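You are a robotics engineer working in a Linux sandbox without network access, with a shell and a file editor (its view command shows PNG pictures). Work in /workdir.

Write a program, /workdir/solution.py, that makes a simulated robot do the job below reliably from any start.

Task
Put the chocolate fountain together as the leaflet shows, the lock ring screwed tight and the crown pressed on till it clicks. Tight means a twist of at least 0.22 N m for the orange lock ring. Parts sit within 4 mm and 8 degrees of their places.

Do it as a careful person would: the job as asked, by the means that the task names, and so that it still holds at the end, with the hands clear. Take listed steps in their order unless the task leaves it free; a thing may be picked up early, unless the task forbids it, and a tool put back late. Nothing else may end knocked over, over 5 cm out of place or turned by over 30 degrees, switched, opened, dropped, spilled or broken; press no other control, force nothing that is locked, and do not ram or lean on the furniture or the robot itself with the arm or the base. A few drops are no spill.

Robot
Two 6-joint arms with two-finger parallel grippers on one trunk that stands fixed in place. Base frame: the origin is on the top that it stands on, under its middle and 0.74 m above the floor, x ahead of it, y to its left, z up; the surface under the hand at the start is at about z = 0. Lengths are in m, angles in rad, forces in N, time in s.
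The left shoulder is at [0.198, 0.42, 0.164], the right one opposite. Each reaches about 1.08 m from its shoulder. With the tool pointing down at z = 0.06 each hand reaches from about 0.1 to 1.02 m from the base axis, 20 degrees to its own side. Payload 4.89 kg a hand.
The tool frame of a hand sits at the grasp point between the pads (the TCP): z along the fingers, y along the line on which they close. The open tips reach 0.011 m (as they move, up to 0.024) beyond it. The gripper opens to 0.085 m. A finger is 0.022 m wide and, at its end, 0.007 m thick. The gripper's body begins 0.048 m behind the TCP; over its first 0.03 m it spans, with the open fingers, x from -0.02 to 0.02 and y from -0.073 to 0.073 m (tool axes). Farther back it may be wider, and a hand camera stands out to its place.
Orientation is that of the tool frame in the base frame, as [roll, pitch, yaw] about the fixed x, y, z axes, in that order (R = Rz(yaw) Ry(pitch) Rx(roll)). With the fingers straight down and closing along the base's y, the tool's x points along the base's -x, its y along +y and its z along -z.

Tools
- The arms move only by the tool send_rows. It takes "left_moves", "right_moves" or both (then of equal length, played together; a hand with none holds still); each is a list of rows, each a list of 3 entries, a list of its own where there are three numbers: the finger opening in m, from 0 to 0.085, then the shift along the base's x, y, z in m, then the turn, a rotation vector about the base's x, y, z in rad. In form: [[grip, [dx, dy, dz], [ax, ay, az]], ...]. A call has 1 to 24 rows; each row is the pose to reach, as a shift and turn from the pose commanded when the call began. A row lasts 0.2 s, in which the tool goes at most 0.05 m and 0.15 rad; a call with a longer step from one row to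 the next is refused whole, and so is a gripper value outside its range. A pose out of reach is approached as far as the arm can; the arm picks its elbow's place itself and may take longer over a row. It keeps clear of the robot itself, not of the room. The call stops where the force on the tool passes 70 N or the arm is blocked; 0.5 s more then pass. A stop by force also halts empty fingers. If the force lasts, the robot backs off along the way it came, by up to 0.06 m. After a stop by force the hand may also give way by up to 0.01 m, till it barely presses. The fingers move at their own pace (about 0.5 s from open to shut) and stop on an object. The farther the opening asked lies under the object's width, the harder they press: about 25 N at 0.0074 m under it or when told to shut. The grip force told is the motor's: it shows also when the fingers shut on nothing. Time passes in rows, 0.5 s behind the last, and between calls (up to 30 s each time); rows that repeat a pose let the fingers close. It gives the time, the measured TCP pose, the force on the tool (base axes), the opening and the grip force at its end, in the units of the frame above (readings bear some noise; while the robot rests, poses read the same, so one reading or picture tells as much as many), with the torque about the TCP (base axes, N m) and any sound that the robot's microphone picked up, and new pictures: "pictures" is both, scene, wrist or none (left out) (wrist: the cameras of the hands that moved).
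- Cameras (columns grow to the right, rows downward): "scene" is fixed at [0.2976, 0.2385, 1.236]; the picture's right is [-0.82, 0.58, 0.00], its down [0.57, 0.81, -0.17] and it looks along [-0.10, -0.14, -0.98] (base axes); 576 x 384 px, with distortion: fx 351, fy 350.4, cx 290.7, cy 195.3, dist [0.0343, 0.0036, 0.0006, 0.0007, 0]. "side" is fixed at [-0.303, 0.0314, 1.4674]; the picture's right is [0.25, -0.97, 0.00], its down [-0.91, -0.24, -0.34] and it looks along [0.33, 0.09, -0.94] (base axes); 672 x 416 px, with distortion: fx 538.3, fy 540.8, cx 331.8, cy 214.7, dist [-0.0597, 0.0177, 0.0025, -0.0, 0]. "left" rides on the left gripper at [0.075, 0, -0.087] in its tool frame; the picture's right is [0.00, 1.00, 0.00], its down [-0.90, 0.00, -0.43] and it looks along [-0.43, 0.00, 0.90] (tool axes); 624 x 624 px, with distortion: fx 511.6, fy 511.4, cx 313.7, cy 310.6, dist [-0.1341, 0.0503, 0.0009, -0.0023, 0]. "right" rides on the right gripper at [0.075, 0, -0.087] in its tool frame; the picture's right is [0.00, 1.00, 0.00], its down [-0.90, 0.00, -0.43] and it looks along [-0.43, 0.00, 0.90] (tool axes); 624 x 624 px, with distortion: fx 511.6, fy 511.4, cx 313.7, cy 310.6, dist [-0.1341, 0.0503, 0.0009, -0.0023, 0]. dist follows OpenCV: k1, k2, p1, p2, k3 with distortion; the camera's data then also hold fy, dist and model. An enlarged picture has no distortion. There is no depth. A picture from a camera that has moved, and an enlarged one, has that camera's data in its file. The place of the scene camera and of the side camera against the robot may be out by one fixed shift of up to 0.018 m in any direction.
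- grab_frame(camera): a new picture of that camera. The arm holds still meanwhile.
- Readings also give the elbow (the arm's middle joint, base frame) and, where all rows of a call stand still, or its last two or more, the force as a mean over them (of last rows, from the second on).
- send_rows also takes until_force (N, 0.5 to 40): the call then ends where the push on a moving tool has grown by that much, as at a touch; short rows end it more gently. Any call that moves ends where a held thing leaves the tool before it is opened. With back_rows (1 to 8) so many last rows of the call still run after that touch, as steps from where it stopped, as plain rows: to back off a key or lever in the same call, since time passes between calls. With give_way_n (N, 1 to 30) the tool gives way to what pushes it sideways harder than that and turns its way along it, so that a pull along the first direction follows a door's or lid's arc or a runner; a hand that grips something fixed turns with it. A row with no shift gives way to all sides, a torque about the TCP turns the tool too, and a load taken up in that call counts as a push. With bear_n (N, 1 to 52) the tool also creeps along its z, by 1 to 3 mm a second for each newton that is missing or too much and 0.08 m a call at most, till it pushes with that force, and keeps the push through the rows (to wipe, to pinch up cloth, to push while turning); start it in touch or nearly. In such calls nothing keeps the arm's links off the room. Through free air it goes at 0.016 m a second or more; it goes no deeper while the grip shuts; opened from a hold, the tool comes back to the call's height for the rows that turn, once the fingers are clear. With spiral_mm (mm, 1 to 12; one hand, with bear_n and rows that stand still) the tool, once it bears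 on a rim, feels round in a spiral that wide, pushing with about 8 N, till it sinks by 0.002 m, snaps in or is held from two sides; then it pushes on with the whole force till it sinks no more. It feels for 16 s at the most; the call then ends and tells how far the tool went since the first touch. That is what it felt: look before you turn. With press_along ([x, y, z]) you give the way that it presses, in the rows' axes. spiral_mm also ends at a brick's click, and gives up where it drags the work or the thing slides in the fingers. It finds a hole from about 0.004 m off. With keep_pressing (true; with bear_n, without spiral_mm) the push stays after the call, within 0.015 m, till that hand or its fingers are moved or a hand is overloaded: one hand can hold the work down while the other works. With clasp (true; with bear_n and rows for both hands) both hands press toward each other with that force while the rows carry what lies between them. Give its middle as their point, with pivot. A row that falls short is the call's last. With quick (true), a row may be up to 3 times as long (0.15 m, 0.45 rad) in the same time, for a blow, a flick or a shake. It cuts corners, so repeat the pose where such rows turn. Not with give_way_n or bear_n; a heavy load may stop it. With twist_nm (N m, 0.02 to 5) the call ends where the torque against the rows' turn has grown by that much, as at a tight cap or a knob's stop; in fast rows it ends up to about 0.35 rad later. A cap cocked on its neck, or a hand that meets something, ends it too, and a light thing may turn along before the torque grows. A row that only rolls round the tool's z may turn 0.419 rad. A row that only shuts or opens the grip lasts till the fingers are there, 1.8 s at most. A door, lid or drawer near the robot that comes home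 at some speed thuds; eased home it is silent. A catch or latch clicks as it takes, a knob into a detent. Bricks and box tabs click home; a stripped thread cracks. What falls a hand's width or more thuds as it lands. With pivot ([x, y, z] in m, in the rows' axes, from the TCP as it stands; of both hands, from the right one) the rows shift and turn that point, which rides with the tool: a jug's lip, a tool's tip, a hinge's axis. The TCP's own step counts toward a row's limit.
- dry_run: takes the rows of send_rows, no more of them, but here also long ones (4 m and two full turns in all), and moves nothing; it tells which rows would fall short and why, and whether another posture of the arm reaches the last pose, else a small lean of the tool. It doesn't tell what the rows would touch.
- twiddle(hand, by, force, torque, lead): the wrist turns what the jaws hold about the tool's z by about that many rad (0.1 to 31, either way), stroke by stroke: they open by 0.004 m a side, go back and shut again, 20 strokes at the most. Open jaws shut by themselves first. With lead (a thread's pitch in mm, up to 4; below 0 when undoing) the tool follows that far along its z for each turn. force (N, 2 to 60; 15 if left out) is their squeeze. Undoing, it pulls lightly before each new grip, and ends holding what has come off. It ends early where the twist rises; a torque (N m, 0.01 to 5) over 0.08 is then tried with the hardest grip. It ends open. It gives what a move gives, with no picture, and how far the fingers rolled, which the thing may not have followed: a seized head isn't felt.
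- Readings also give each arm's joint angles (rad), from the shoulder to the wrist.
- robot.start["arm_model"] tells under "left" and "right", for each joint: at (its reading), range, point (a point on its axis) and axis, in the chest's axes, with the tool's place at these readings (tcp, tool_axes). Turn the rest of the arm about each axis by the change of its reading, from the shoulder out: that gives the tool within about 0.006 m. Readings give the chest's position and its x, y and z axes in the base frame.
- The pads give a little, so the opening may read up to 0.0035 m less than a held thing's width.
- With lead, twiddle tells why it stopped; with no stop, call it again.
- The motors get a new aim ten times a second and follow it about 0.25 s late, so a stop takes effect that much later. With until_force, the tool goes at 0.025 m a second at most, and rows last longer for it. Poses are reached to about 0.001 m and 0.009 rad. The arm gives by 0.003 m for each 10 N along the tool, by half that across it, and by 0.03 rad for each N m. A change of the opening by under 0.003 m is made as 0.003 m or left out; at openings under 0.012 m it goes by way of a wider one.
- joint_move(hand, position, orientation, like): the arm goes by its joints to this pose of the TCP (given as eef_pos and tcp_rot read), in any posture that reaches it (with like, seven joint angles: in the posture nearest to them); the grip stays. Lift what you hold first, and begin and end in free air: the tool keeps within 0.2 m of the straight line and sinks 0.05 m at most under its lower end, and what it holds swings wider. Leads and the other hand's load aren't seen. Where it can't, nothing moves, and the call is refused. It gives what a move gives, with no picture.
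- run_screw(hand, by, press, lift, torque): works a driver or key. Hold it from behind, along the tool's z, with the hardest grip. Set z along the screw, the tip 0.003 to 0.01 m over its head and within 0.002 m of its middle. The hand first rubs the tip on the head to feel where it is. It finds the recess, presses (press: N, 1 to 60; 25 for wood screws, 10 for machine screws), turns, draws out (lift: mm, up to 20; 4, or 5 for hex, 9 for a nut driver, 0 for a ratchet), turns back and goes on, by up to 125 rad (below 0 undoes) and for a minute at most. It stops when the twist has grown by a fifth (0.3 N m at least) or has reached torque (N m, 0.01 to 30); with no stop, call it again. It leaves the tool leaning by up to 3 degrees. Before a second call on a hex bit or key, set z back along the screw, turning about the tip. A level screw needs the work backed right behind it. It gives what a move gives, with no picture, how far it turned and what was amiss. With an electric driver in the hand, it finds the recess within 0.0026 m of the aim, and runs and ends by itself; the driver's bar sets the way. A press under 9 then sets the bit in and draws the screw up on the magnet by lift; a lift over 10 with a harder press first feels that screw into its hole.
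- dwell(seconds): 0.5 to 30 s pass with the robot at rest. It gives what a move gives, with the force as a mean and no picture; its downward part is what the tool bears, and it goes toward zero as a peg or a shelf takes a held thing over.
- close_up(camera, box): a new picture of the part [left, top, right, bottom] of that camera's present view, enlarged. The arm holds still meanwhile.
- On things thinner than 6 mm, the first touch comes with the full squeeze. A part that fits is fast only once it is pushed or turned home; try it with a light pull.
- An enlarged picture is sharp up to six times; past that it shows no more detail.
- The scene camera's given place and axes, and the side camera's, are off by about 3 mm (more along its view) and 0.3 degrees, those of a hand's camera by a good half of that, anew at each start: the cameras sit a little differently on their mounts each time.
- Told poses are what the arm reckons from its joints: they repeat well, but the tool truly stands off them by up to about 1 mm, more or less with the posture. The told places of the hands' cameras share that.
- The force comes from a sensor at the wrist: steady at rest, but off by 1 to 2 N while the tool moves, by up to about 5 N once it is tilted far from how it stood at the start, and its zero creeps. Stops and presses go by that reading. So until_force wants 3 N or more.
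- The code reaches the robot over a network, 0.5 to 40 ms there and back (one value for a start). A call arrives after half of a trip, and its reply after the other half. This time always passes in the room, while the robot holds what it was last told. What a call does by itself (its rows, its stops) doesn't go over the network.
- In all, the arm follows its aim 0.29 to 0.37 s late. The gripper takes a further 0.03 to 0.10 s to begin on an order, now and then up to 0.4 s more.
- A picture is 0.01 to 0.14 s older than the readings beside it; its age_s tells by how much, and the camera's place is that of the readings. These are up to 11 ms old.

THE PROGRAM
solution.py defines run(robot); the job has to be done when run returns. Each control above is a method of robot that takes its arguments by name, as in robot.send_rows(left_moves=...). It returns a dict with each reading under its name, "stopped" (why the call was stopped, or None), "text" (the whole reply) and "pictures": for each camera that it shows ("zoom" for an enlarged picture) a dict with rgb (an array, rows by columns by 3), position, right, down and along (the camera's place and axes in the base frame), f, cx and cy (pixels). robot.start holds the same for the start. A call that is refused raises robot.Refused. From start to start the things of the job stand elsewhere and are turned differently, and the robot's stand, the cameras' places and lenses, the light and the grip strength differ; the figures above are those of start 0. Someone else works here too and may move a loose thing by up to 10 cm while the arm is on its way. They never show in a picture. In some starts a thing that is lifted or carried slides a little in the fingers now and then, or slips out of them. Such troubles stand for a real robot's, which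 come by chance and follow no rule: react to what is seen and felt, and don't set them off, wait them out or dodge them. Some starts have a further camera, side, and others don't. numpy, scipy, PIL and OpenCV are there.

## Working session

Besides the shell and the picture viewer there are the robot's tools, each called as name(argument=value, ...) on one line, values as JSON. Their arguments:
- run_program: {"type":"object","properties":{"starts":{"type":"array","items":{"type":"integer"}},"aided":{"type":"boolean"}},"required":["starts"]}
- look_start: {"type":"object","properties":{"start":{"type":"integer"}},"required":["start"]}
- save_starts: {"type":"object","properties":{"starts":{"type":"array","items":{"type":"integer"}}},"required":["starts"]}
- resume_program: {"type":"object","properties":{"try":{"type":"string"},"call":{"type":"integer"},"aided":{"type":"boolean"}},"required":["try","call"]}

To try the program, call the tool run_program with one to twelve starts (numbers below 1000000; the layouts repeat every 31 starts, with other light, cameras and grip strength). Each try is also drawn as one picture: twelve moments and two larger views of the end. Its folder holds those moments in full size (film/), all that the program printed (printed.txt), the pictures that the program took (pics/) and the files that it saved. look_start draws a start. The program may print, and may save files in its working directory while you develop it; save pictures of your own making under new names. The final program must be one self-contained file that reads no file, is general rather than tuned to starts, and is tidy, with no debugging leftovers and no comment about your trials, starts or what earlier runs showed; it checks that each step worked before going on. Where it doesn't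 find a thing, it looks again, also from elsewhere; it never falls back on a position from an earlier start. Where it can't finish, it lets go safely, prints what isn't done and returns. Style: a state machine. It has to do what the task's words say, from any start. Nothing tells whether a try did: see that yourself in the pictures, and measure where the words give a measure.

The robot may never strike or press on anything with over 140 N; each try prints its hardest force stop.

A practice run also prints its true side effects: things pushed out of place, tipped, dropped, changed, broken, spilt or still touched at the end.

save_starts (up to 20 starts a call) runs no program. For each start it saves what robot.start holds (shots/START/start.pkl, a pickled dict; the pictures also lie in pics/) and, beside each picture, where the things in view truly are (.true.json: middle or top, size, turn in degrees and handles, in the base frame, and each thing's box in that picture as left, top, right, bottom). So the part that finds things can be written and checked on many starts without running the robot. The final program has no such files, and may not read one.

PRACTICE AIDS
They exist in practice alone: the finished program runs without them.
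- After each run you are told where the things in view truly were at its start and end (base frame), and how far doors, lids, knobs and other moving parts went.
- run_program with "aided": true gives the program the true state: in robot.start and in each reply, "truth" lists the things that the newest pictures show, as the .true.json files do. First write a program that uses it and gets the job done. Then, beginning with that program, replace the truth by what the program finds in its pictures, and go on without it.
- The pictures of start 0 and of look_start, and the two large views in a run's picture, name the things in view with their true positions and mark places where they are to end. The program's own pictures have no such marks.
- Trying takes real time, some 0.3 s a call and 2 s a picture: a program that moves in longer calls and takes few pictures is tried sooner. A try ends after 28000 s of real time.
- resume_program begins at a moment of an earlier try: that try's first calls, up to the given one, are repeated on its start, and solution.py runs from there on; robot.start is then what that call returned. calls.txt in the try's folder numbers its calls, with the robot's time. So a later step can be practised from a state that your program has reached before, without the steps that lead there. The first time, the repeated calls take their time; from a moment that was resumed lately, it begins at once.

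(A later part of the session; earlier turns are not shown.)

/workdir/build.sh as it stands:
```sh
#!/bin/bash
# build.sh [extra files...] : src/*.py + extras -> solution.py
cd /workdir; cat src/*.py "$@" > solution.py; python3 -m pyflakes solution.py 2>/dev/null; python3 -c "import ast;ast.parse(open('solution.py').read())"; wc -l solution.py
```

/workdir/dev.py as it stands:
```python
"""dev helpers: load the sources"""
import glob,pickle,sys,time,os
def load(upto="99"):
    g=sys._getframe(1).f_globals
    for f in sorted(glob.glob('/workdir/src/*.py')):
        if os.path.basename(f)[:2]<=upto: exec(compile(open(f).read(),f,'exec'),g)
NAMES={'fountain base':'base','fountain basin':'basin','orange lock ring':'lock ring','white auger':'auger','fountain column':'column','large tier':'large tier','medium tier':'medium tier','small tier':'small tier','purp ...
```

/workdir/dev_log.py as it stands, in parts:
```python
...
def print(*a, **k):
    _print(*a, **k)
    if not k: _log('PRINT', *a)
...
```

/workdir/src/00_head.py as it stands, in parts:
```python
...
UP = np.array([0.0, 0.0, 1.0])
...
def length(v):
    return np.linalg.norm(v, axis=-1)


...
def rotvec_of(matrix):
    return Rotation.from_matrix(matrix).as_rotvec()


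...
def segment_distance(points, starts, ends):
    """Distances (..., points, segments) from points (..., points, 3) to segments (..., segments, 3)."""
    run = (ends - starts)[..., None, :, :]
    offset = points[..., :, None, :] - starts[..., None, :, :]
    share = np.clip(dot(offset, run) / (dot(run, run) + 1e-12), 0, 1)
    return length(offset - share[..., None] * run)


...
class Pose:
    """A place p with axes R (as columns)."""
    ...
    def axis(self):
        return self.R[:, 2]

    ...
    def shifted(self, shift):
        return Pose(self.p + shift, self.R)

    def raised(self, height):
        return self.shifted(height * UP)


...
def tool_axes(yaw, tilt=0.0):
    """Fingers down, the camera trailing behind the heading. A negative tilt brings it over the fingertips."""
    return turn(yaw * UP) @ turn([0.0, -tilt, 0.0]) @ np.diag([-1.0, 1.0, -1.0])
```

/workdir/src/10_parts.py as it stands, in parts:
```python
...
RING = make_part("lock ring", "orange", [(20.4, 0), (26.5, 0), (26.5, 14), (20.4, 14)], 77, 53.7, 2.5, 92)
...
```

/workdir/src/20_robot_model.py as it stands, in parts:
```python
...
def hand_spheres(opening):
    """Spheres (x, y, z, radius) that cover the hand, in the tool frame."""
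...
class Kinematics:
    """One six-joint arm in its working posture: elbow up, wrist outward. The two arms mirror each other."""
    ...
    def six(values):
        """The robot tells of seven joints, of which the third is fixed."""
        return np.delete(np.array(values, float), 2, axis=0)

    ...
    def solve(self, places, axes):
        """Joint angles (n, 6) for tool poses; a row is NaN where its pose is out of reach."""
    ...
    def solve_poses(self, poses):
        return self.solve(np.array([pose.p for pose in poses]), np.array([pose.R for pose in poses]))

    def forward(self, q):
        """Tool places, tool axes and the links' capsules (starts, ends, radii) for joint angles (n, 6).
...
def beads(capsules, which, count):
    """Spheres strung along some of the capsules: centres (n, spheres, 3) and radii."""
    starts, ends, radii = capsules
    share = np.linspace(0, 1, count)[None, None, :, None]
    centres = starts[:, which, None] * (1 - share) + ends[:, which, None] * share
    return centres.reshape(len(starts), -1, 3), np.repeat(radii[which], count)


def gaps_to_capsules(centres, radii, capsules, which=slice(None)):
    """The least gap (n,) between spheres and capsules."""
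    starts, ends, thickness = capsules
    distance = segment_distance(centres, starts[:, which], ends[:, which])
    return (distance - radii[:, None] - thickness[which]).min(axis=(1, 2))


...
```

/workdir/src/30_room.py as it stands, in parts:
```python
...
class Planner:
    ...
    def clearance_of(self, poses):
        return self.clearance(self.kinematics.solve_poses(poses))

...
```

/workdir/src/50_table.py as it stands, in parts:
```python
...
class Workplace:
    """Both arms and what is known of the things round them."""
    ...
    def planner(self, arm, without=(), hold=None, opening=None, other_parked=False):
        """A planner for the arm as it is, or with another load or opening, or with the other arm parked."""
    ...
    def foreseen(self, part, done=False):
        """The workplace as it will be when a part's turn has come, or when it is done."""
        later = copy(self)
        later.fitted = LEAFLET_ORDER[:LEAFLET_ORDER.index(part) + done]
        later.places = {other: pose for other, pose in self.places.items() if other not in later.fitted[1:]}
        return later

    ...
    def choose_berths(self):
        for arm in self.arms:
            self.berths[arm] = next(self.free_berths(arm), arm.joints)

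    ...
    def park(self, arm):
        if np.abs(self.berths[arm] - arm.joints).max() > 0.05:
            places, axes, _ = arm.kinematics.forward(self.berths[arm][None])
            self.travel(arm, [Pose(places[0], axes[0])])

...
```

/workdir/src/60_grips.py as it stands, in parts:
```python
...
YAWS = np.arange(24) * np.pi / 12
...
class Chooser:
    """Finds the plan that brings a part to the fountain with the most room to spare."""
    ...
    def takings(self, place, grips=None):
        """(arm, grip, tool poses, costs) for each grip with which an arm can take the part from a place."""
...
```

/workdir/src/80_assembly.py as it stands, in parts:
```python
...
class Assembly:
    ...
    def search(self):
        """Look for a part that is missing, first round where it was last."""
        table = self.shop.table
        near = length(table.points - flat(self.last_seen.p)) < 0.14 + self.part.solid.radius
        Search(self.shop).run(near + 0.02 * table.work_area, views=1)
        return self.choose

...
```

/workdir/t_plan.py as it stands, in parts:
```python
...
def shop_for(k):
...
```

```bash
cd /workdir; grep -h "   !! " runs/024_start*/log.txt | sed -E 's/out of reach, approached as far as the arm can//' | cut -c1-260 | awk '{k=$NF} 1' | awk 'NR%3==1' | head -20; grep -h "   !! " runs/0{17,18,19,20,21,22}_start*/log.txt | cut -c1-260 | head -30; cat t_reach.py | head -40; cat dev_probe.py | head -60; ls data
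```

```text
   !! 66 {'left hand ': "row 4 (row 4: the arm would meet the robot's body; short by 0.012 m and 0.0 rad)"} [-0.641, -0.3, 0.0, 2.583, 1.658, 1.986, -0.508]
   !! 81 {'left hand ': "row 4 (row 4: the arm would meet the robot's body; short by 0.012 m and 0.0 rad)"} [-0.644, -0.304, 0.0, 2.583, 1.658, 1.984, -0.508]
   !! 96 {'left hand ': "row 4 (row 4: the arm would meet the robot's body; short by 0.012 m and 0.0 rad)"} [-0.646, -0.302, 0.0, 2.583, 1.66, 1.983, -0.508]
   !! 106 {'left hand ': "row 1 (row 1: the arm would meet the robot's body; short by 0.005 m and 0.0 rad)"} [-0.646, -0.22, 0.0, 2.62, 1.773, 1.983, -0.506]
   !! 156 {'the left upper arm leant on something, up to 29 N': '', 'stops so far': '1, the hardest at 70 N'} [-0.086, -0.29, 0.0, 2.454, 1.85, 1.417, 0.421]
   !! 80 {'left hand ': 'row 6 (row 6: joint 3 at its end (1 is at the shoulder); short by 0.015 m and 0.0 rad)'} [0.997, 1.169, 0.0, 0.033, 1.511, 1.861, 0.745]
   !! 86 {'left hand ': 'row 2 (row 2: joint 3 at its end (1 is at the shoulder); short by 0.015 m and 0.0 rad)'} [0.995, 1.152, 0.0, 0.021, 1.494, 1.855, 0.744]
   !! 220 {'left hand ': 'row 15 (row 15: the arm would meet the other arm; short by 0.018 m and 0.14 rad)'} [0.974, 0.347, 0.0, 0.857, 1.028, 1.363, 0.522]
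   !! 226 {'left hand ': 'row 1 (row 1: the arm would meet the other arm; short by 0.006 m and 0.052 rad)'} [0.974, 0.347, 0.0, 0.857, 1.028, 1.363, 0.522]
   !! 232 {'left hand ': 'row 1 (row 1: the arm would meet the other arm; short by 0.006 m and 0.052 rad)'} [0.974, 0.347, 0.0, 0.857, 1.028, 1.363, 0.522]
   !! 238 {'left hand ': 'row 1 (row 1: the arm would meet the other arm; short by 0.006 m and 0.052 rad)'} [0.974, 0.347, 0.0, 0.857, 1.028, 1.363, 0.522]
exec(open('src/00_head.py').read());exec(open('src/20_robot_model.py').read());exec(open('src/30_room.py').read())
import pickle,time
T=pickle.load(open('allT.pkl','rb'));T[17]['orange lock ring']=dict(centre=[.129,.564,.007],size=[.054,.054,.014])
d=pickle.load(open('shots/0/start.pkl','rb'))
K={h:Kinematics(d['arm_model'][h]) for h in('left','right')}
for h in K:
    q=K[h].six(d[h+'_joint angles'])[None];p,R,c=K[h].forward(q);print(p,d[h+'_eef_pos'],K[h].solve(p,R)-q, R.round(3).tolist())
G={'fountain basin':(.048,.008),'orange lock ring':(.054,.0025),'white auger':(.01,.138),'fountain column':(.024,.112),'large tier':(.046,.024),'medium tier':(.04,.021),'small tier':(.034,.018),'purple crown':(.041,.003)}
yaws=np.radians(np.arange(-180,180,15));tilts=np.radians([0,-15,-30,-42,15,30,42])
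for s in range(31):
    out=[]
    lf=T[s]['leaflet'];a=np.radians(lf['yaw']+90);Rl=turn(a*UP);L=Pose(flat(lf['centre'])-Rl[:,0]*.0965,Rl)
    pan=T[s].get('milk pan',{'centre':[.63,-.41]})['centre'];walls=np.array([pan[0]+.17,pan[1]+1.27])
    for n,(w,zl) in list(G.items())+[('fountain base',(.054,.08))]:
        c=T[s][n]['centre'];res={}
        for h in K:
            o='left' if h=='right' else 'right'
            qo=K[o].solve((K[o].foot+[.42,.08*-K[o].mirror,.42])[None],tool_axes(0)[None]);st,en,ra=K[o].forward(qo)[2]
            caps=(np.concatenate([st,np.array([[m[0] for m in MAST]])],1),np.concatenate([en,np.array([[m[1] for m in MAST]])],1),np.r_[ra,[m[2] for m in MAST]])
            posts=np.array([[*t['centre'][:2],t['size'][0]/2,min(.056 if m=='fountain base' else 1,t['size'][2]+.006)] for m,t in T[s].items() if m in list(G)+['fountain base'] and m!=n])
            pl=Planner(K[h],Room(caps,posts,L,walls),w+.02)
            best=[]
            for t in tilts:
                P=[]
                for y in yaws:
                    R=tool_axes(y,t);p=np.array([c[0],c[1],zl+.006*abs(np.sin(t))])-R@[0,0,fingertip(w)]
                    P+=[Pose(p,R).raised(z) for z in(0,.04,.09)]
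                cl=pl.clearance_of(P).reshape(-1,3).min(1);best.append((cl.max(),(cl>0).sum()))
            res[h]=best
        v={h:res[h][0][1] for h in K}
        if max(v.values())<3 or (n=='fountain base' and min(v.values())<20): out.append(n.split()[0 if 'tier' in n else -1]+' '+' '.join(h[0].upper()+str([int(b[1]) for b in res[h]]).replace(' ','')+'%d'%(1e3*max(b[0] for b in res[h])) for h in K if max(b[1] for b in res[h])))
    if out:print(s,' | '.join(out))

import pickle
def run(robot):
    shop = Workplace(robot); shop.park_both(); arm = shop.arms[1]; arm.grip = 0.06
    rng = np.random.default_rng(1); out = []
    shop.travel(arm, [Pose(np.array([0.25, -0.05, 0.3]), tool_axes(1.5))])
    mast = capsules_of(MAST)
    while len(out) < 330:
        p = np.array([rng.uniform(-0.02, 0.2), rng.uniform(-0.16, 0.1), rng.uniform(0.02, 0.2)])
        pose = Pose(p, tool_axes(rng.uniform(-np.pi, np.pi), rng.uniform(-0.7, 0.7)))
        q = arm.kinematics.solve_poses([pose])
        if np.isnan(q[0, 0]) or abs(q[0, 5] - arm.joints[5]) > 2.6: continue
        hand = hand_spheres(0.06); places, axes, own = arm.kinematics.forward(q)
        h = (pose.outward(hand[:, :3])[None], hand[:, 3])
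        g = [gaps_to_capsules(*h, mast, s)[0] for s in (slice(0, 2), slice(2, 3), slice(3, 6))]
        wrist = gaps_to_capsules(*beads(own, [6, 7], 5), mast)[0]; links = gaps_to_capsules(*beads(own, [2, 3, 4, 5], 7), mast)[0]
        if not -0.01 < min(g) < 0.04 or min(wrist, links) < 0.05 or (h[0][0, :, 2] - h[1]).min() < 0: continue
        if gaps_to_capsules(*h, own, slice(0, 5))[0] < 0.04: continue
        here = arm.pose; mid = pose.shifted(unit(flat(p)) * 0.1).raised(0.05)
        qm = arm.kinematics.solve_poses([mid])
        if np.isnan(qm[0, 0]): continue
        rows = [[0.06, (t.p - here.p).tolist(), rotvec_of(t.R @ here.R.T).tolist()] for t in (Pose(here.p, pose.R), mid, pose)]
        try: r = robot.dry_run(right_moves=rows)
        except robot.Refused as e: print(e); continue
        out.append((g, wrist, links, pose.p, pose.R, r['text']))
    pickle.dump(out, open('probe.pkl', 'wb'))
close1.pkl
survey_62.pkl
survey_65.pkl
survey_66.pkl
survey_72.pkl
survey_74.pkl
survey_79.pkl
survey_80.pkl
survey_83.pkl
survey_86.pkl
survey_88.pkl
survey_89.pkl
survey_91.pklgrep: runs/019_start*/log.txt: No such file or directory
grep: runs/021_start*/log.txt: No such file or directory
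```

```bash
cd /workdir; grep -n -B12 -A12 "   !! 80" runs/024_start*/log.txt | cut -d- -f3- | cut -c1-330 | head -60; echo; grep -n -B14 -A8 "   !! 220" runs/024_start5/log.txt | cut -c1-300
```

```text
== grasp auger t=261.2 call=71 cpu=46 
  72 t=263.1  l2 [0,[0.0,0.0,0.0]]  -> [409.8,-242.5,164.5] [3.14,0.162,2.88] F[-0.6,0.0,0.2] M[-0.01,-0.06,0.01] w0.0101 g22.0  
  73 t=265.2  l7 [0,[0.0,0.0,35.0]]  -> [410.1,-243.1,199.4] [3.138,0.162,2.88] F[-0.4,-0.1,-0.5] M[0.0,-0.05,-0.02] w0.0101 g22.0  
  74 t=266.9  l5 [0,[-0.3,0.6,50.1]]  -> [409.9,-242.1,249.8] [3.138,0.162,2.88] F[-0.6,-0.3,-0.4] M[0.02,-0.09,0.0] w0.0101 g21.1  
  75 t=270.2  l12 [0,[97.0,-149.2,-32.5]]  -> [506.9,-391.5,216.8] [-3.138,0.419,2.946] F[-0.6,-0.1,-0.3] M[0.0,-0.07,-0.01] w0.0101 g21.8  
  76 t=271.5  l2 [34,[0.0,0.0,0.0]]  -> [506.9,-391.5,216.6] [-3.138,0.419,2.946] F[-0.7,-0.3,0.2] M[0.02,-0.07,0.0] w0.0336 g0.0  {'heard': 'thud'}
  77 t=272.8  l3 [34,[0.0,0.0,0.0]]  -> [506.9,-391.5,216.6] [-3.138,0.419,2.946] F[-0.7,-0.1,0.4] M[-0.01,-0.05,0.0] w0.0336 g0.0  
  78 t=274.1  l2 [0,[0.0,0.0,0.0]]  -> [506.9,-391.4,216.6] [-3.138,0.419,2.946] F[-0.5,-0.4,0.4] M[0.03,-0.03,0.01] w0.0 g17.7  
PRINT auger: injected slip
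== recover auger t=274.1 call=78 cpu=46 
  79 t=275.4  l2 [34,[0.0,0.0,0.0]]  -> [506.9,-391.4,216.6] [-3.138,0.419,2.946] F[-0.5,-0.2,0.3] M[0.01,-0.03,0.0] w0.0339 g0.0  
  80 t=277.3  l7 [34,[0.0,0.0,85.0]]  -> [506.4,-389.8,280.2] [-3.137,0.419,2.938] F[-0.5,-0.3,-0.4] M[0.03,-0.07,0.02] w0.0339 g0.2  {'left hand out of reach, approached as far as the arm can': 'row 6 (row 6: joint 3 at its end (1 is at the shoulder); short by 0.015 m and 0.0 rad)'}
runs/024_start4/log.txt:133:   !! 80 {'left hand out of reach, approached as far as the arm can': 'row 6 (row 6: joint 3 at its end (1 is at the shoulder); short by 0.015 m and 0.0 rad)'} [0.997, 1.169, 0.0, 0.033, 1.511, 1.861, 0.745]
PRINT auger: the left arm fell short of its aim
== recover auger t=277.3 call=80 cpu=46 
  81 t=278.4  l2 [34,[0.0,0.0,0.0]]  -> [506.4,-389.8,280.3] [-3.136,0.42,2.938] F[-0.3,-0.4,-0.3] M[0.04,-0.04,0.02] w0.0339 g0.1  
  82 t=279.5  l7 [34,[0.0,0.0,85.0]]  -> [505.2,-388.9,286.2] [-3.133,0.423,2.938] F[-0.7,-0.2,-0.4] M[0.0,-0.09,0.01] w0.0339 g0.1  {'left hand out of reach, approached as far as the arm can': 'row 2 (row 2: joint 3 at its end (1 is at the shoulder); short by 0.015 m and 0.0 rad)'}
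   !! 82 {'left hand out of reach, approached as far as the arm can': 'row 2 (row 2: joint 3 at its end (1 is at the shoulder); short by 0.015 m and 0.0 rad)'} [0.997, 1.168, 0.0, 0.021, 1.499, 1.861, 0.745]
PRINT auger: the left arm fell short of its aim
== recover auger t=279.5 call=82 cpu=46 
  83 t=280.6  l2 [34,[0.0,0.0,0.0]]  -> [505.2,-388.8,286.2] [-3.133,0.423,2.938] F[-0.5,-0.3,-0.2] M[0.03,-0.04,0.01] w0.0339 g0.1  
  84 t=281.7  l7 [34,[0.0,0.0,85.0]]  -> [505.2,-387.4,292.6] [-3.124,0.423,2.941] F[-0.6,0.0,-0.4] M[-0.01,-0.07,-0.03] w0.0339 g0.1  {'left hand out of reach, approached as far as the arm can': 'row 2 (row 2: joint 3 at its end (1 is at the shoulder); short by 0.015 m and 0.0 rad)'}
   !! 84 {'left hand out of reach, approached as far as the arm can': 'row 2 (row 2: joint 3 at its end (1 is at the shoulder); short by 0.015 m and 0.0 rad)'} [0.995, 1.145, 0.0, 0.052, 1.515, 1.855, 0.745]
PRINT auger: the left arm fell short of its aim
== recover auger t=281.7 call=84 cpu=46 

368-  213 t=575.3  l21 [70,[105.2,-254.7,-172.1]]  -> [288.8,-187.1,132.5] [-3.141,-0.644,3.135] F[1.9,-0.8,-0.3] M[0.11,0.18,-0.04] w0.0705 g0.0  
369-  214 t=576.1  l1 [70,[0.0,0.0,0.0]] {'pictures': 'wrist'} -> [288.7,-187.0,132.7] [-3.141,-0.642,3.135] F[1.9,-0.9,-0.5] M[0.12,0.19,-0.05] w0.0705 g0.0  
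370-   fit#62 locate_resting large tier e=0.86 c=0.74 d=0.20 p=[ 279.8 -187.9    0. ] moved=[-1.2 -1.2  0. ] lean=0.0 true_err [-0.2  0.1  0. ] tilt 0
371-== reach large tier t=576.1 call=214 cpu=86 
372-  215 t=577.9  l5 [70,[-1.4,-0.9,-52.8]]  -> [287.3,-187.9,79.8] [3.142,-0.644,-3.14] F[2.1,-0.4,-0.6] M[0.07,0.21,-0.02] w0.0705 g0.0  
373-  216 t=580.3  l9 [70,[0.0,0.0,-31.9]] {'until_force': 5} -> [287.1,-187.6,48.0] [-3.14,-0.642,-3.14] F[2.0,-0.6,-0.5] M[0.08,0.2,-0.02] w0.0705 g0.2  
374-  217 t=581.1  l1 [70,[0.0,0.0,0.0]] {'pictures': 'wrist'} -> [287.1,-187.6,48.1] [-3.14,-0.642,-3.14] F[1.8,-0.7,-0.2] M[0.09,0.15,-0.04] w0.0705 g0.0  
375-   fit#63 locate_resting large tier e=0.08 c=0.13 d=0.29 p=[ 272.8 -196.3   -0. ] moved=[-6.9 -8.4 -0. ] lean=0.0 true_err [55.8 14.7 -0. ] tilt 0
376-PRINT large tier: it is not where it was
377-== recover large tier t=581.1 call=217 cpu=86 
378-  218 t=582.4  l2 [70,[0.0,0.0,0.0]]  -> [287.1,-187.6,48.1] [-3.14,-0.642,-3.14] F[1.9,-0.7,-0.1] M[0.1,0.15,-0.03] w0.0705 g0.1  
379-  219 t=584.4  l7 [70,[0.0,0.0,85.0]]  -> [287.3,-187.3,133.2] [-3.14,-0.642,-3.14] F[2.0,-0.7,-0.8] M[0.11,0.23,-0.06] w0.0705 g0.0  
380-== search large tier t=584.4 call=219 cpu=86 
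381-  220 t=588.5  l19 [70,[-112.8,91.2,313.8]]  -> [226.4,-152.7,453.8] [-3.049,-0.257,2.695] F[1.4,-0.4,-0.4] M[0.07,0.18,-0.01] w0.0705 g0.1  {'left hand out of reach, approached as far as the arm can': 'row 15 (row 15: the arm would meet the other arm; short by 0.018 m and 0.14 rad)'}
382:   !! 220 {'left hand out of reach, approached as far as the arm can': 'row 15 (row 15: the arm would meet the other arm; short by 0.018 m and 0.14 rad)'} [0.974, 0.347, 0.0, 0.857, 1.028, 1.363, 0.522]
383-   places {'medium tier': [411, -368, 0], 'base': [203, -4, 0], 'small tier': [228, -402, 0], 'crown': [436, 73, 0]} leaflet (array([ 0.55, -0.1 ,  0.  ]), array([0.99, 0.1 ])) bounds [[-1.0, -0.88], [0.78, 0.69]]
384-PRINT large tier: the left arm fell short of its aim
385-== recover large tier t=588.5 call=220 cpu=87 
386-  221 t=589.6  l2 [70,[0.0,0.0,0.0]]  -> [226.4,-152.7,453.8] [-3.049,-0.256,2.697] F[1.2,-0.5,-0.1] M[0.07,0.14,-0.01] w0.0705 g0.2  
387-== search large tier t=589.6 call=221 cpu=87 
388-  222 t=590.8  l7 [70,[-51.9,56.6,-6.8]]  -> [226.4,-152.7,453.8] [-3.049,-0.256,2.697] F[1.1,-0.5,-0.3] M[0.08,0.14,-0.01] w0.0705 g0.0  {'left hand out of reach, approached as far as the arm can': 'row 1 (row 1: the arm would meet the other arm; short by 0.006 m and 0.052 rad)'}
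389-   !! 222 {'left hand out of reach, approached as far as the arm can': 'row 1 (row 1: the arm would meet the other arm; short by 0.006 m and 0.052 rad)'} [0.974, 0.347, 0.0, 0.857, 1.028, 1.363, 0.522]
390-   places {'medium tier': [411, -368, 0], 'base': [203, -4, 0], 'small tier': [228, -402, 0], 'crown': [436, 73, 0]} leaflet (array([ 0.55, -0.1 ,  0.  ]), array([0.99, 0.1 ])) bounds [[-1.0, -0.88], [0.78, 0.69]]
```

```bash
cd /workdir; grep -E "^  [0-9]+ t=.* r[0-9]+ " runs/024_start5/log.txt | tail -2 | cut -c1-200; cat > /tmp/g.py <<'EOF'
from dev import *;load('60')
d=pickle.load(open('shots/0/start.pkl','rb'));K=Kinematics(d['arm_model']['left']);KR=Kinematics(d['arm_model']['right'])
def show(q,op,other=None):
    q=K.six(q)[None];p,R,own=K.forward(q);h=hand_spheres(op);hand=(p[:,None]+np.einsum('nij,kj->nki',R,h[:,:3]),h[:,3])
    print('tool',p.round(3))
    for nm,s in (('hand',hand),('wrist',beads(own,[6,7],5)),('fore',beads(own,[4],9)),('elbow',beads(own,[5],5)),('upper',beads(own,[3],9))):
        caps=own if other is None else other
        D=segment_distance(s[0],caps[0],caps[1])[0]-s[1][:,None]-caps[2]
        print(nm,(D.min(axis=0)*1000).round(),D.argmin(axis=0))
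show([-0.641, -0.3, 0.0, 2.583, 1.658, 1.986, -0.508],.078)
show([-0.646, -0.22, 0.0, 2.62, 1.773, 1.983, -0.506],.078)
for b in Workplace.BERTHS[:1]:
    show([0.974, 0.347, 0.0, 0.857, 1.028, 1.363, 0.522],.07,KR.forward(b[None])[2]);print(KR.forward(b[None])[0])
print(hand_spheres(.078).round(3))
EOF
PYTHONPATH=. python3 /tmp/g.py; cat kin0.py | head -60
```

```text
  120 t=370.1  r1 [85,[0.0,0.0,0.0]] {'pictures': 'wrist'} -> [504.7,-228.1,237.2] [3.136,0.234,2.086] F[0.3,-0.1,0.1] M[0.02,0.05,0.0] w0.0853 g0.0  
  121 t=382.7  r17 [85,[-70.3,-429.6,171.4]]  -> [434.1,-657.7,408.7] [-3.136,0.0,2.271] F[0.3,0.7,-0.2] M[-0.11,0.03,-0.02] w0.0853 g0.0  
import numpy as np,pickle,re,collections
from scipy.spatial.transform import Rotation as Rot
Z=np.array([0,0,1.])
B=np.array([0.06,-0.42,0.])
def ik(p,R):
    t=R[:,2];W3=p-0.2422*t;d=W3-B;rho=np.hypot(d[0],d[1])
    if rho<0.135:return None
    q1=np.arctan2(d[1],d[0])-np.arcsin(0.134/rho)
    u=np.array([np.cos(q1),np.sin(q1),0]);v=np.cross(Z,u)
    de=-np.arcsin(t@v);b=np.arctan2(-t@u,-t[2]);n=np.cos(b)*u-np.sin(b)*Z
    s=d@u-0.1*np.cos(b);h=d[2]-0.164+0.1*np.sin(b)
    c=(s*s+h*h-.425**2-.392**2)/(2*.425*.392)
    if abs(c)>1:return None
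    q3=np.arccos(c);q2=np.arctan2(s,h)-np.arctan2(.392*np.sin(q3),.425+.392*c)
    return np.array([q1,q2,q3,q2+q3-b,de+np.pi/2,np.arctan2(R[:,0]@np.cross(t,-n),-R[:,0]@n)])
def caps(q,g):
    q1,q2,q3,q4,q5,q6=q
    u=np.array([np.cos(q1),np.sin(q1),0]);v=np.cross(Z,u);S=B+.164*Z
    e=np.sin(q2)*u+np.cos(q2)*Z;E=S+.425*e;f=np.sin(q2+q3)*u+np.cos(q2+q3)*Z;W1=E+.392*f
    b=q2+q3-q4;n=np.cos(b)*u-np.sin(b)*Z;t0=-np.sin(b)*u-np.cos(b)*Z;de=q5-np.pi/2
    t=t0*np.cos(de)-v*np.sin(de);W2=W1+.134*v;W3=W2+.1*n;P=W3+.2422*t
    x=-n*np.cos(q6)+np.cross(t,-n)*np.sin(q6);y=np.cross(t,x)
    T=lambda a,b,c:P+a*x+b*y+c*t
    arm=dict(foot=(B,B+.02*Z,.075),base=(B+.06*Z,B+.184*Z,.06),sh=(S+.038*v,S+.158*v,.06),up=(S+.138*v,E+.138*v,.05))
    far=dict(fore=(E+.007*v+.2*f,W1+.007*v,.038),w1=(W1-.013*v,W1+.127*v,.04),w2=(W2-.01*n,W3+.01*n,.04),w3=(W3-.02*t,T(0,0,-.125),.04),
      cam=(T(.04,0,-.115),T(.081,0,-.098),.022),box=(T(-.04,0,-.1),T(-.04,0,-.1),.025),kn=(T(0,-.055,-.068),T(0,.055,-.068),.02),
      f1=(T(0,.055,-.068),T(0,g/2+.02,-.022),.02),f2=(T(0,-.055,-.068),T(0,-g/2-.02,-.022),.02),t1=(T(0,g/2+.004,-.02),T(0,g/2+.004,.01),.011),t2=(T(0,-g/2-.004,-.02),T(0,-g/2-.004,.01),.011))
    return arm,far,P
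def sd(a,b):
    s=np.linspace(0,1,40)[:,None];P=a[0]+s*(a[1]-a[0]);d=b[1]-b[0]
    t=np.clip((P-b[0])@d/(d@d+1e-12),0,1)[:,None];return np.linalg.norm(P-b[0]-t*d,axis=1).min()-a[2]-b[2]
if __name__=='__main__':
    D,last=pickle.load(open('runs/010_start9/dry.pkl','rb'))
    M=np.diag([1,-1,1.])
    print(last['left_joint angles'],ik(M@last['left_eef_pos'],M@Rot.from_euler('xyz',last['left_tcp_rot']).as_matrix()@M).round(3))
    C=collections.Counter();G=collections.defaultdict(list);ok=[]
    for d in D:
        m=re.search(r'\(row (\d): (.*?); short by ([\d.]+) m and ([\d.]+)',d['text'])
        if not m: why='ok';p=d['p1']
        else:
            why=m[1]+m[2];dd=d['p0']-d['p1'];p=d['p1']+float(m[3])*dd/np.linalg.norm(dd)
        C[why]+=1
        if why=='ok' or why.startswith('3the arm'):
            q=ik(M@p,M@d['R']@M)
            if q is None: C['noik']+=1;continue
            a,f,_=caps(q,d['g']);L=sorted((sd(f[i],a[j]),i,j) for i in f for j in a if (i,j) not in(('fore','up'),))
            L+= [(sd(f[i],f['fore']),i,'fore') for i in ('cam','box','kn','f1','f2')];L.sort()
            if why=='ok':ok.append(L[0])
            else:G[L[0][1:]+(why[8:30],)].append(L[0][0])
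    print(C)
    for k,v in G.items():print(k,len(v),np.percentile(np.array(v)*1e3,[0,10,50,90,100]).round(0))
    print([(round(a*1e3),b,c) for a,b,c in sorted(ok)[:12]])
    from xlib import proj
    # pole
    import cv2
    def ray(n,uv):
        p=pickle.load(open(f'runs/010_start9/{n}.pkl','rb'));K=np.array([[p['f'],0,p['cx']],[0,p['fy'],p['cy']],[0,0,1]])
        xy=cv2.undistortPoints(np.array([[uv]],float),K,p['dist'])[0,0];return p['position'],xy[0]*p['right']+xy[1]*p['down']+p['along']
    for n,uv in (('p0',(324,292)),('p0',(368,620)),('p1',(306,292)),('p1',(262,620)),('p0',(321,222)),('p0',(375,318)),('p0',(280,252)),('p0',(283,222)),('p0',(360,222))):
        o,r=ray(n,uv);print(n,uv,(o-r*o[1]/r[1]).round(3))Traceback (most recent call last):
  File "/tmp/g.py", line 1, in <module>
    from dev import *;load('60')
                      ~~~~^^^^^^
  File "/workdir/dev.py", line 6, in load
    if os.path.basename(f)[:2]<=upto: exec(compile(open(f).read(),f,'exec'),g)
                                      ~~~~^^^^^^^^^^^^^^^^^^^^^^^^^^^^^^^^^^^^
  File "/workdir/src/00_head.py", line 13, in <module>
    import cv2
ModuleNotFoundError: No module named 'cv2'
```

```bash
cd /workdir; echo $PYTHONPATH; cp /tmp/g.py t_g.py; python3 t_g.py
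```

```text
tool [[0.18  0.464 0.076]]
hand [ 40.  43.  45.  61.  62. 362.  27. -38.] [12 12 10  9  3  3  2  2]
wrist [225. 115. 125. 112. -63. 282. -80. -80.] [0 0 5 5 1 5 0 5]
fore [227. 112. 130.  43. -76. -85. -78.  49.] [8 7 7 0 0 0 8 8]
elbow [ 430.  286.  305.  -93.  -85. -120.  292.  282.] [0 0 1 3 0 0 0 3]
upper [  74.   28. -110. -100.   43. -110.  118.  112.] [0 0 0 0 8 8 2 2]
tool [[0.18  0.464 0.051]]
hand [ 32.  44.  44.  72.  63. 373.  27. -38.] [12 12  3  8  3  3  2  2]
wrist [205. 102. 110.  99. -63. 282. -80. -80.] [0 0 5 5 1 5 0 5]
fore [207. 101. 117.  43. -76. -85. -78.  49.] [8 7 8 0 0 0 8 8]
elbow [ 432.  286.  305.  -93.  -85. -120.  292.  282.] [0 0 1 3 0 0 0 3]
upper [  74.   28. -110. -100.   43. -110.  107.   99.] [0 0 0 0 8 8 2 2]
tool [[ 0.227 -0.153  0.453]]
hand [425. 313. 243.  51. 203.  42. 356. 344.] [13 13 13 10  8  8  2  2]
wrist [635. 509. 455. 140. 272. 115. 345. 333.] [9 9 9 9 9 9 9 9]
fore [732. 624. 545. 283. 419. 257. 504. 492.] [7 8 7 8 8 8 8 8]
elbow [701. 620. 566. 399. 483. 381. 777. 766.] [4 4 4 4 4 4 4 4]
upper [653. 618. 553. 415. 502. 397. 791. 779.] [2 5 4 8 8 8 8 8]
[[ 0.43441097 -0.65773863  0.40865483]]
[[ 0.     0.    -0.125  0.04 ]
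 [ 0.     0.    -0.16   0.04 ]
 [ 0.     0.    -0.2    0.04 ]
 [ 0.081  0.    -0.098  0.024]
 [ 0.05   0.    -0.112  0.015]
 [-0.04   0.    -0.1    0.026]
 [ 0.     0.    -0.072  0.024]
 [ 0.    -0.03  -0.072  0.024]
 [ 0.    -0.055 -0.068  0.022]
 [ 0.    -0.056 -0.046  0.02 ]
 [ 0.    -0.059 -0.032  0.018]
 [ 0.    -0.045 -0.008  0.014]
 [ 0.006 -0.042  0.009  0.007]
 [-0.006 -0.042  0.009  0.007]
 [ 0.     0.03  -0.072  0.024]
 [ 0.     0.055 -0.068  0.022]
 [ 0.     0.056 -0.046  0.02 ]
 [ 0.     0.059 -0.032  0.018]
 [ 0.     0.045 -0.008  0.014]
 [ 0.006  0.042  0.009  0.007]
 [-0.006  0.042  0.009  0.007]]
```

```bash
cd /workdir; python3 kin0.py 2>&1 | head -30 | cut -c1-400; python3 - <<'EOF'
import pickle
D,last=pickle.load(open('/workdir/runs/010_start9/dry.pkl','rb'));print(len(D))
seen=set()
for d in D:
    k=d['text'][:90]
    if k not in seen and len(seen)<6: seen.add(k);print(repr(d['text']))
EOF
```

```text
[-0.403, -0.422, 0.0, 2.145, 1.719, 1.573, -0.407] [-0.404 -0.422  2.144  1.718  1.572 -0.407]
Counter({"3the arm would meet the robot's body": 469, 'ok': 141, '3joint 6 at its end (1 is at the shoulder)': 50, "3the arm can't take that pose from this posture": 20, 'noik': 19, '1joint 6 at its end (1 is at the shoulder)': 12, "2the arm would meet the robot's body": 8})
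('cam', 'sh', " would meet the robot'") 75 [  4.  14.  19.  25. 131.]
('w1', 'base', " would meet the robot'") 147 [37. 38. 41. 42. 42.]
('w2', 'up', " would meet the robot'") 66 [36. 36. 38. 42. 43.]
('f1', 'sh', " would meet the robot'") 53 [ 7. 14. 28. 36. 51.]
('f2', 'sh', " would meet the robot'") 28 [ 3. 10. 25. 34. 40.]
('box', 'sh', " would meet the robot'") 14 [14. 18. 24. 34. 41.]
('f2', 'foot', " would meet the robot'") 5 [24. 24. 30. 36. 39.]
('t1', 'sh', " would meet the robot'") 20 [  7.  15.  25. 112. 116.]
('w2', 'sh', " would meet the robot'") 13 [38. 39. 41. 43. 44.]
('f1', 'foot', " would meet the robot'") 3 [23. 24. 29. 32. 32.]
('t1', 'base', " would meet the robot'") 1 [30. 30. 30. 30. 30.]
('f2', 'base', " would meet the robot'") 5 [ 4.  6.  8. 19. 21.]
('t1', 'foot', " would meet the robot'") 6 [16. 16. 20. 29. 35.]
('t2', 'sh', " would meet the robot'") 10 [  9.  10.  20.  34. 126.]
('t2', 'up', " would meet the robot'") 3 [ 90.  92. 101. 102. 103.]
('cam', 'fore', " would meet the robot'") 9 [ 34.  37. 107. 147. 162.]
('t2', 'foot', " would meet the robot'") 5 [16. 17. 28. 32. 32.]
('f2', 'up', " can't take that pose ") 1 [147. 147. 147. 147. 147.]
('cam', 'fore', " can't take that pose ") 1 [101. 101. 101. 101. 101.]
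('t1', 'up', " can't take that pose ") 2 [88. 88. 90. 91. 92.]
('t1', 'up', " would meet the robot'") 1 [98. 98. 98. 98. 98.]
('f1', 'up', " would meet the robot'") 1 [89. 89. 89. 89. 89.]
('f1', 'base', " would meet the robot'") 2 [13. 14. 19. 23. 24.]
('t2', 'base', " would meet the robot'") 1 [122. 122. 122. 122. 122.]
[(7, 'f1', 'base'), (8, 'cam', 'sh'), (17, 't2', 'foot'), (21, 't2', 'sh'), (22, 't1', 'sh'), (22, 'cam', 'sh'), (23, 'f1', 'base'), (24, 't2', 'base'), (24, 'f1', 'sh'), (25, 'f2', 'sh'), (25, 'f1', 'sh'), (26, 'f2', 'sh')]
p0 (324, 292) [-0.006  0.     0.102]
p0 (368, 620) [-0.09   0.     0.452]
p1 (306, 292) [-0.002  0.     0.105]
700
'left hand would fall short: row 3 (row 3: joint 6 at its end (1 is at the shoulder); short by 0.232 m and 0.017 rad; no clear posture reaches the last pose from here)'
"left hand would fall short: row 3 (row 3: the arm would meet the robot's body; short by 0.078 m and 0.0 rad; no clear posture reaches the last pose from here; it does with the tool turned by [0.087, 0.227, 0.07] rad about the base axes)"
'every row is in reach'
"left hand would fall short: row 3 (row 3: the arm can't take that pose from this posture; short by 0.035 m and 0.0 rad; no clear posture reaches the last pose from here; it does with the tool turned by [-0.209, 0.14, 0.0] rad about the base axes)"
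'left hand would fall short: row 1, 2, 3 (row 1: joint 6 at its end (1 is at the shoulder); short by 0.033 m and 0.384 rad; no clear posture reaches the last pose from here)'
"left hand would fall short: row 2, 3 (row 2: the arm would meet the robot's body; short by 0.064 m and 0.0 rad; no clear posture reaches the last pose from here)"
```

```bash
cd /workdir; cat > t_g.py <<'EOF'
from dev import *;load('60')
import re
d=pickle.load(open('shots/9/start.pkl','rb'));K=Kinematics(d['arm_model']['left'])
D,last=pickle.load(open('runs/010_start9/dry.pkl','rb'));print(last['left_grip_width'],D[0].keys(),{x['g'] for x in D} if len({x['g'] for x in D})<9 else 'many')
rows=[]
for x in D:
    m=re.search(r'\(row (\d): (.*?); short by ([\d.]+) m and ([\d.]+)',x['text'])
    if not m: ok=1;p=x['p1']
    elif m[1]=='3' and 'body' in m[2] and float(m[4])<.01: ok=0;dd=x['p0']-x['p1'];p=x['p1']+float(m[3])*dd/length(dd)
    else: continue
    q=K.solve(p[None],x['R'][None])
    if np.isnan(q[0,0]): continue
    rows.append((ok,q,x['g']))
for mode in ('row',.0853,0.0):
    out=[]
    for ok,q,g in rows:
        p,R,own=K.forward(q);h=hand_spheres(g if mode=='row' else mode);hand=(p[:,None]+np.einsum('nij,kj->nki',R,h[:,:3]),h[:,3])
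        w=gaps_to_capsules(*beads(own,[6,7],9),own,slice(0,4))[0]
        Dm=(segment_distance(hand[0],own[0],own[1])[0]-h[:,3:]-own[2])[:,:5]
        i,j=np.unravel_index(Dm.argmin(),Dm.shape);out.append((ok,w,Dm.min(),i,j,g))
    o=np.array(out);b=o[(o[:,0]==0)&(o[:,1]>.047)];print(mode,len(b),np.percentile(b[:,2]*1e3,[0,5,25,50,75,95,100]).round(),'ok',np.sort(o[o[:,0]==1,2]*1e3)[:10].round())
    for j in range(5):
        for nm,I in (('body',[0,1,2,6]),('cam',[3,4]),('box',[5]),('knuck',[7,8,9,14,15,16]),('fing',[10,11,17,18]),('tip',[12,13,19,20])):
            s=b[(b[:,4]==j)&np.isin(b[:,3],I)]
            if len(s): print('   ',j,nm,len(s),np.percentile(s[:,2]*1e3,[0,25,50,75,100]).round())
EOF
python3 t_g.py
```

```text
0.0852 dict_keys(['p0', 'p1', 'R', 'g', 'yaw', 'tilt', 'text']) {np.float64(0.085), np.float64(0.065), np.float64(0.05)}
row 200 [  2.  10.  16.  22.  30.  89. 105.] ok [ 6. 16. 16. 20. 21. 22. 25. 25. 25. 26.]
    0 fing 1 [29. 29. 29. 29. 29.]
    0 tip 10 [14. 21. 25. 32. 37.]
    1 fing 6 [14. 14. 15. 18. 25.]
    1 tip 1 [30. 30. 30. 30. 30.]
    2 cam 61 [ 2. 14. 17. 19. 84.]
    2 box 7 [17. 21. 23. 25. 40.]
    2 knuck 36 [ 5. 21. 26. 32. 35.]
    2 fing 23 [ 6. 21. 25. 28. 49.]
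    2 tip 43 [11. 19. 27. 32. 55.]
    3 fing 1 [93. 93. 93. 93. 93.]
    4 body 11 [ 89.  89.  89.  98. 105.]
0.0853 200 [  2.   9.  16.  21.  27.  89. 105.] ok [ 6. 15. 15. 16. 18. 20. 22. 23. 24. 25.]
    0 fing 1 [26. 26. 26. 26. 26.]
    0 tip 9 [21. 22. 28. 32. 37.]
    1 fing 7 [14. 14. 15. 17. 18.]
    1 tip 1 [22. 22. 22. 22. 22.]
    2 cam 62 [ 2. 14. 17. 19. 84.]
    2 box 7 [17. 21. 23. 25. 40.]
    2 knuck 14 [ 5. 10. 25. 27. 29.]
    2 fing 41 [ 5. 14. 22. 25. 36.]
    2 tip 46 [10. 22. 26. 28. 50.]
    3 fing 1 [86. 86. 86. 86. 86.]
    4 body 11 [ 89.  89.  89.  98. 105.]
0.0 200 [  2.  10.  17.  27.  40.  89. 105.] ok [ 6. 19. 20. 22. 23. 25. 26. 26. 26. 29.]
    0 knuck 1 [50. 50. 50. 50. 50.]
    0 tip 8 [ 3. 20. 31. 36. 42.]
    1 knuck 6 [25. 32. 33. 36. 42.]
    2 cam 62 [ 2. 14. 17. 19. 84.]
    2 box 7 [17. 21. 23. 25. 40.]
    2 knuck 58 [ 5. 23. 30. 37. 70.]
    2 fing 23 [30. 42. 52. 55. 73.]
    2 tip 21 [ 7. 22. 27. 41. 49.]
    4 body 12 [ 89.  89.  93.  98. 105.]
    4 cam 2 [29. 33. 37. 41. 45.]
```

```bash
cd /workdir; cat > t_g.py <<'EOF'
from t_plan import *
w=shop_for(1)
for a in w.arms+w.arms[:1]: w.choose_berths();w.park(a)
w=w.foreseen(RING)
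for xy in ((.172,.464),(.129,.564),(.15,.5),(.19,.42),(.1,.3)):
  w.places[RING]=Pose(np.array([*xy,0]));c=Chooser(w,RING);print(xy,round(np.hypot(xy[0]-.06,xy[1]-.42),3))
  for arm,grip,poses,costs in c.takings(w.places[RING]):
    pl=w.planner(arm,[RING],None,grip.opening,other_parked=True)
    sp=np.min([pl.clearance_of([p.raised(h) for p in poses]) for h in (0,.04,.085)],axis=0)
    print('  ',arm.name,round(np.degrees(np.arctan2(grip.tool.axis[0], -grip.tool.axis[2]))),grip.gap,{int(np.degrees(YAWS[i])):int(sp[i]*1e3) for i in np.flatnonzero(np.isfinite(costs))})
EOF
OMP_NUM_THREADS=1 python3 t_g.py
```

```text
(0.172, 0.464) 0.12
   left -42 0.012 {0: 1, 14: 6, 29: 4}
   left 38 0.012 {195: 0}
(0.129, 0.564) 0.16
   left -42 0.012 {0: 7, 14: 15, 29: 22, 45: 22, 59: 22, 75: 22, 90: 22, 105: 13}
   left -37 0.012 {0: 2, 14: 19, 29: 24, 45: 24, 59: 24, 75: 24, 90: 16, 105: 0}
   left -28 0.012 {29: 15, 45: 23, 59: 15, 75: 4}
   left 20 0.012 {239: 2, 255: 4, 270: 1}
   left 30 0.012 {195: 5, 210: 22, 224: 27, 239: 27, 255: 27, 270: 26}
   left 38 0.012 {180: 5, 195: 20, 210: 20, 224: 20, 239: 20, 255: 20, 270: 20}
(0.15, 0.5) 0.12
   left -42 0.012 {29: 6, 45: 5}
   left -37 0.006 {29: 0}
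   left 38 0.012 {210: 0}
(0.19, 0.42) 0.13
   left -42 0.012 {0: 16, 14: 9, 330: 4, 344: 15}
   left -37 0.012 {0: 5, 330: 3, 344: 8}
   left 38 0.012 {150: 3, 165: 9, 180: 10, 195: 7, 210: 1}
(0.1, 0.3) 0.126
   left -42 0.012 {270: 9, 285: 5}
   left -37 0.012 {270: 4, 285: 4}
   left 38 0.012 {90: 5, 105: 6}
```

```bash
cd /workdir; cat > dev_probe2.py <<'EOF'

import pickle, re, time
def run(robot):
    d = pickle.load(open('/workdir/shots/1/start.pkl', 'rb')) if 'arm_model' not in robot.start else robot.start
    K = Kinematics(d['arm_model']['left']); r0 = robot.start
    here = Pose(np.array(r0['left_eef_pos']), Rotation.from_euler('xyz', r0['left_tcp_rot']).as_matrix())
    rng = np.random.default_rng(1); out = []; t0 = time.time()
    def dry(poses, g):
        rows = [[g, (t.p - here.p).tolist(), rotvec_of(t.R @ here.R.T).tolist()] for t in poses]
        return robot.dry_run(left_moves=rows)['text']
    for g in (0.078, 0.066, 0.03):
        print(g, dry([here.raised(-0.085)], g)[:150])
    foot = K.foot
    while len(out) < 900 and time.time() - t0 < 900:
        az = rng.uniform(0.1, 0.7); out_dir = np.array([np.cos(az), np.sin(az), 0])
        tilt = rng.uniform(-0.95, -0.3); yaw = az + rng.uniform(-0.7, 0.7); g = rng.choice([0.078, 0.066, 0.05])
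        if rng.random() < 0.3: tilt, yaw = rng.uniform(0.3, 0.8), yaw + np.pi * rng.choice([-1, 1])
        R = tool_axes(yaw, tilt); z = rng.uniform(0.02, 0.12)
        far, near = Pose(foot + 0.25 * out_dir + z * UP, R), Pose(foot + 0.06 * out_dir + z * UP, R)
        q = K.solve_poses([far])[0]
        if np.isnan(q[0]): continue
        q0 = K.solve_poses([here.shifted([.12, .04, .03])])[0]
        pl, ax, _ = K.forward(np.linspace(q0, q, 4))
        try: text = dry([Pose(*x) for x in zip(pl, ax)] + [near], g)
        except robot.Refused as e: text = 'REFUSED ' + str(e)
        out.append((far.p, near.p, R, g, text))
    pickle.dump(out, open('probe.pkl', 'wb')); print(len(out), time.time() - t0)
EOF
./build.sh dev_probe2.py
```

```text
2090 solution.py
```

resume_program(try="024_start1", call=65)

```text
start 1: the program ran to its end; ended at 214 s after 903 calls; force stops 0; side effects: none; picture: runs/025_start1/film.png
truly, at the start (base frame, m): fountain base middle [0.238, 0.095, 0.046], turned 60.0 degrees; fountain basin middle [0.344, 0.343, 0.016], turned 153.0 degrees; white auger middle [0.479, -0.062, 0.082], turned -86.0 degrees; fountain column middle [0.259, -0.238, 0.071], turned 139.0 degrees; large tier middle [0.213, -0.122, 0.018], turned -91.0 degrees; medium tier middle [0.365, -0.346, 0.017], turned 174.0 degrees; small tier middle [0.062, -0.275, 0.015], turned -16.0 degrees; orange lock ring middle [0.198, 0.55, 0.007], turned 44.0 degrees; purple crown middle [0.078, 0.235, 0.012], turned 20.0 degrees; milk pan middle [0.63, -0.46, 0.049], turned -90.0 degrees; leaflet middle [0.643, 0.143, 0.133], turned -95.0 degrees; drying block middle [0.476, -0.026, 0.015], turned -86.0 degrees
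truly, at the end (base frame, m): fountain base middle [0.238, 0.095, 0.046], turned 60.0 degrees; fountain basin middle [0.237, 0.095, 0.071], turned 106.0 degrees; white auger middle [0.479, -0.062, 0.082], turned -86.0 degrees; fountain column middle [0.259, -0.238, 0.071], turned 139.0 degrees; large tier middle [0.213, -0.122, 0.018], turned -91.0 degrees; medium tier middle [0.365, -0.346, 0.017], turned 174.0 degrees; small tier middle [0.062, -0.275, 0.015], turned -16.0 degrees; orange lock ring middle [0.172, 0.464, 0.007], turned 40.0 degrees; purple crown middle [0.078, 0.235, 0.012], turned 20.0 degrees
0.078 every row is in reach
0.066 every row is in reach
0.03 every row is in reach
900 245.10708379745483
```

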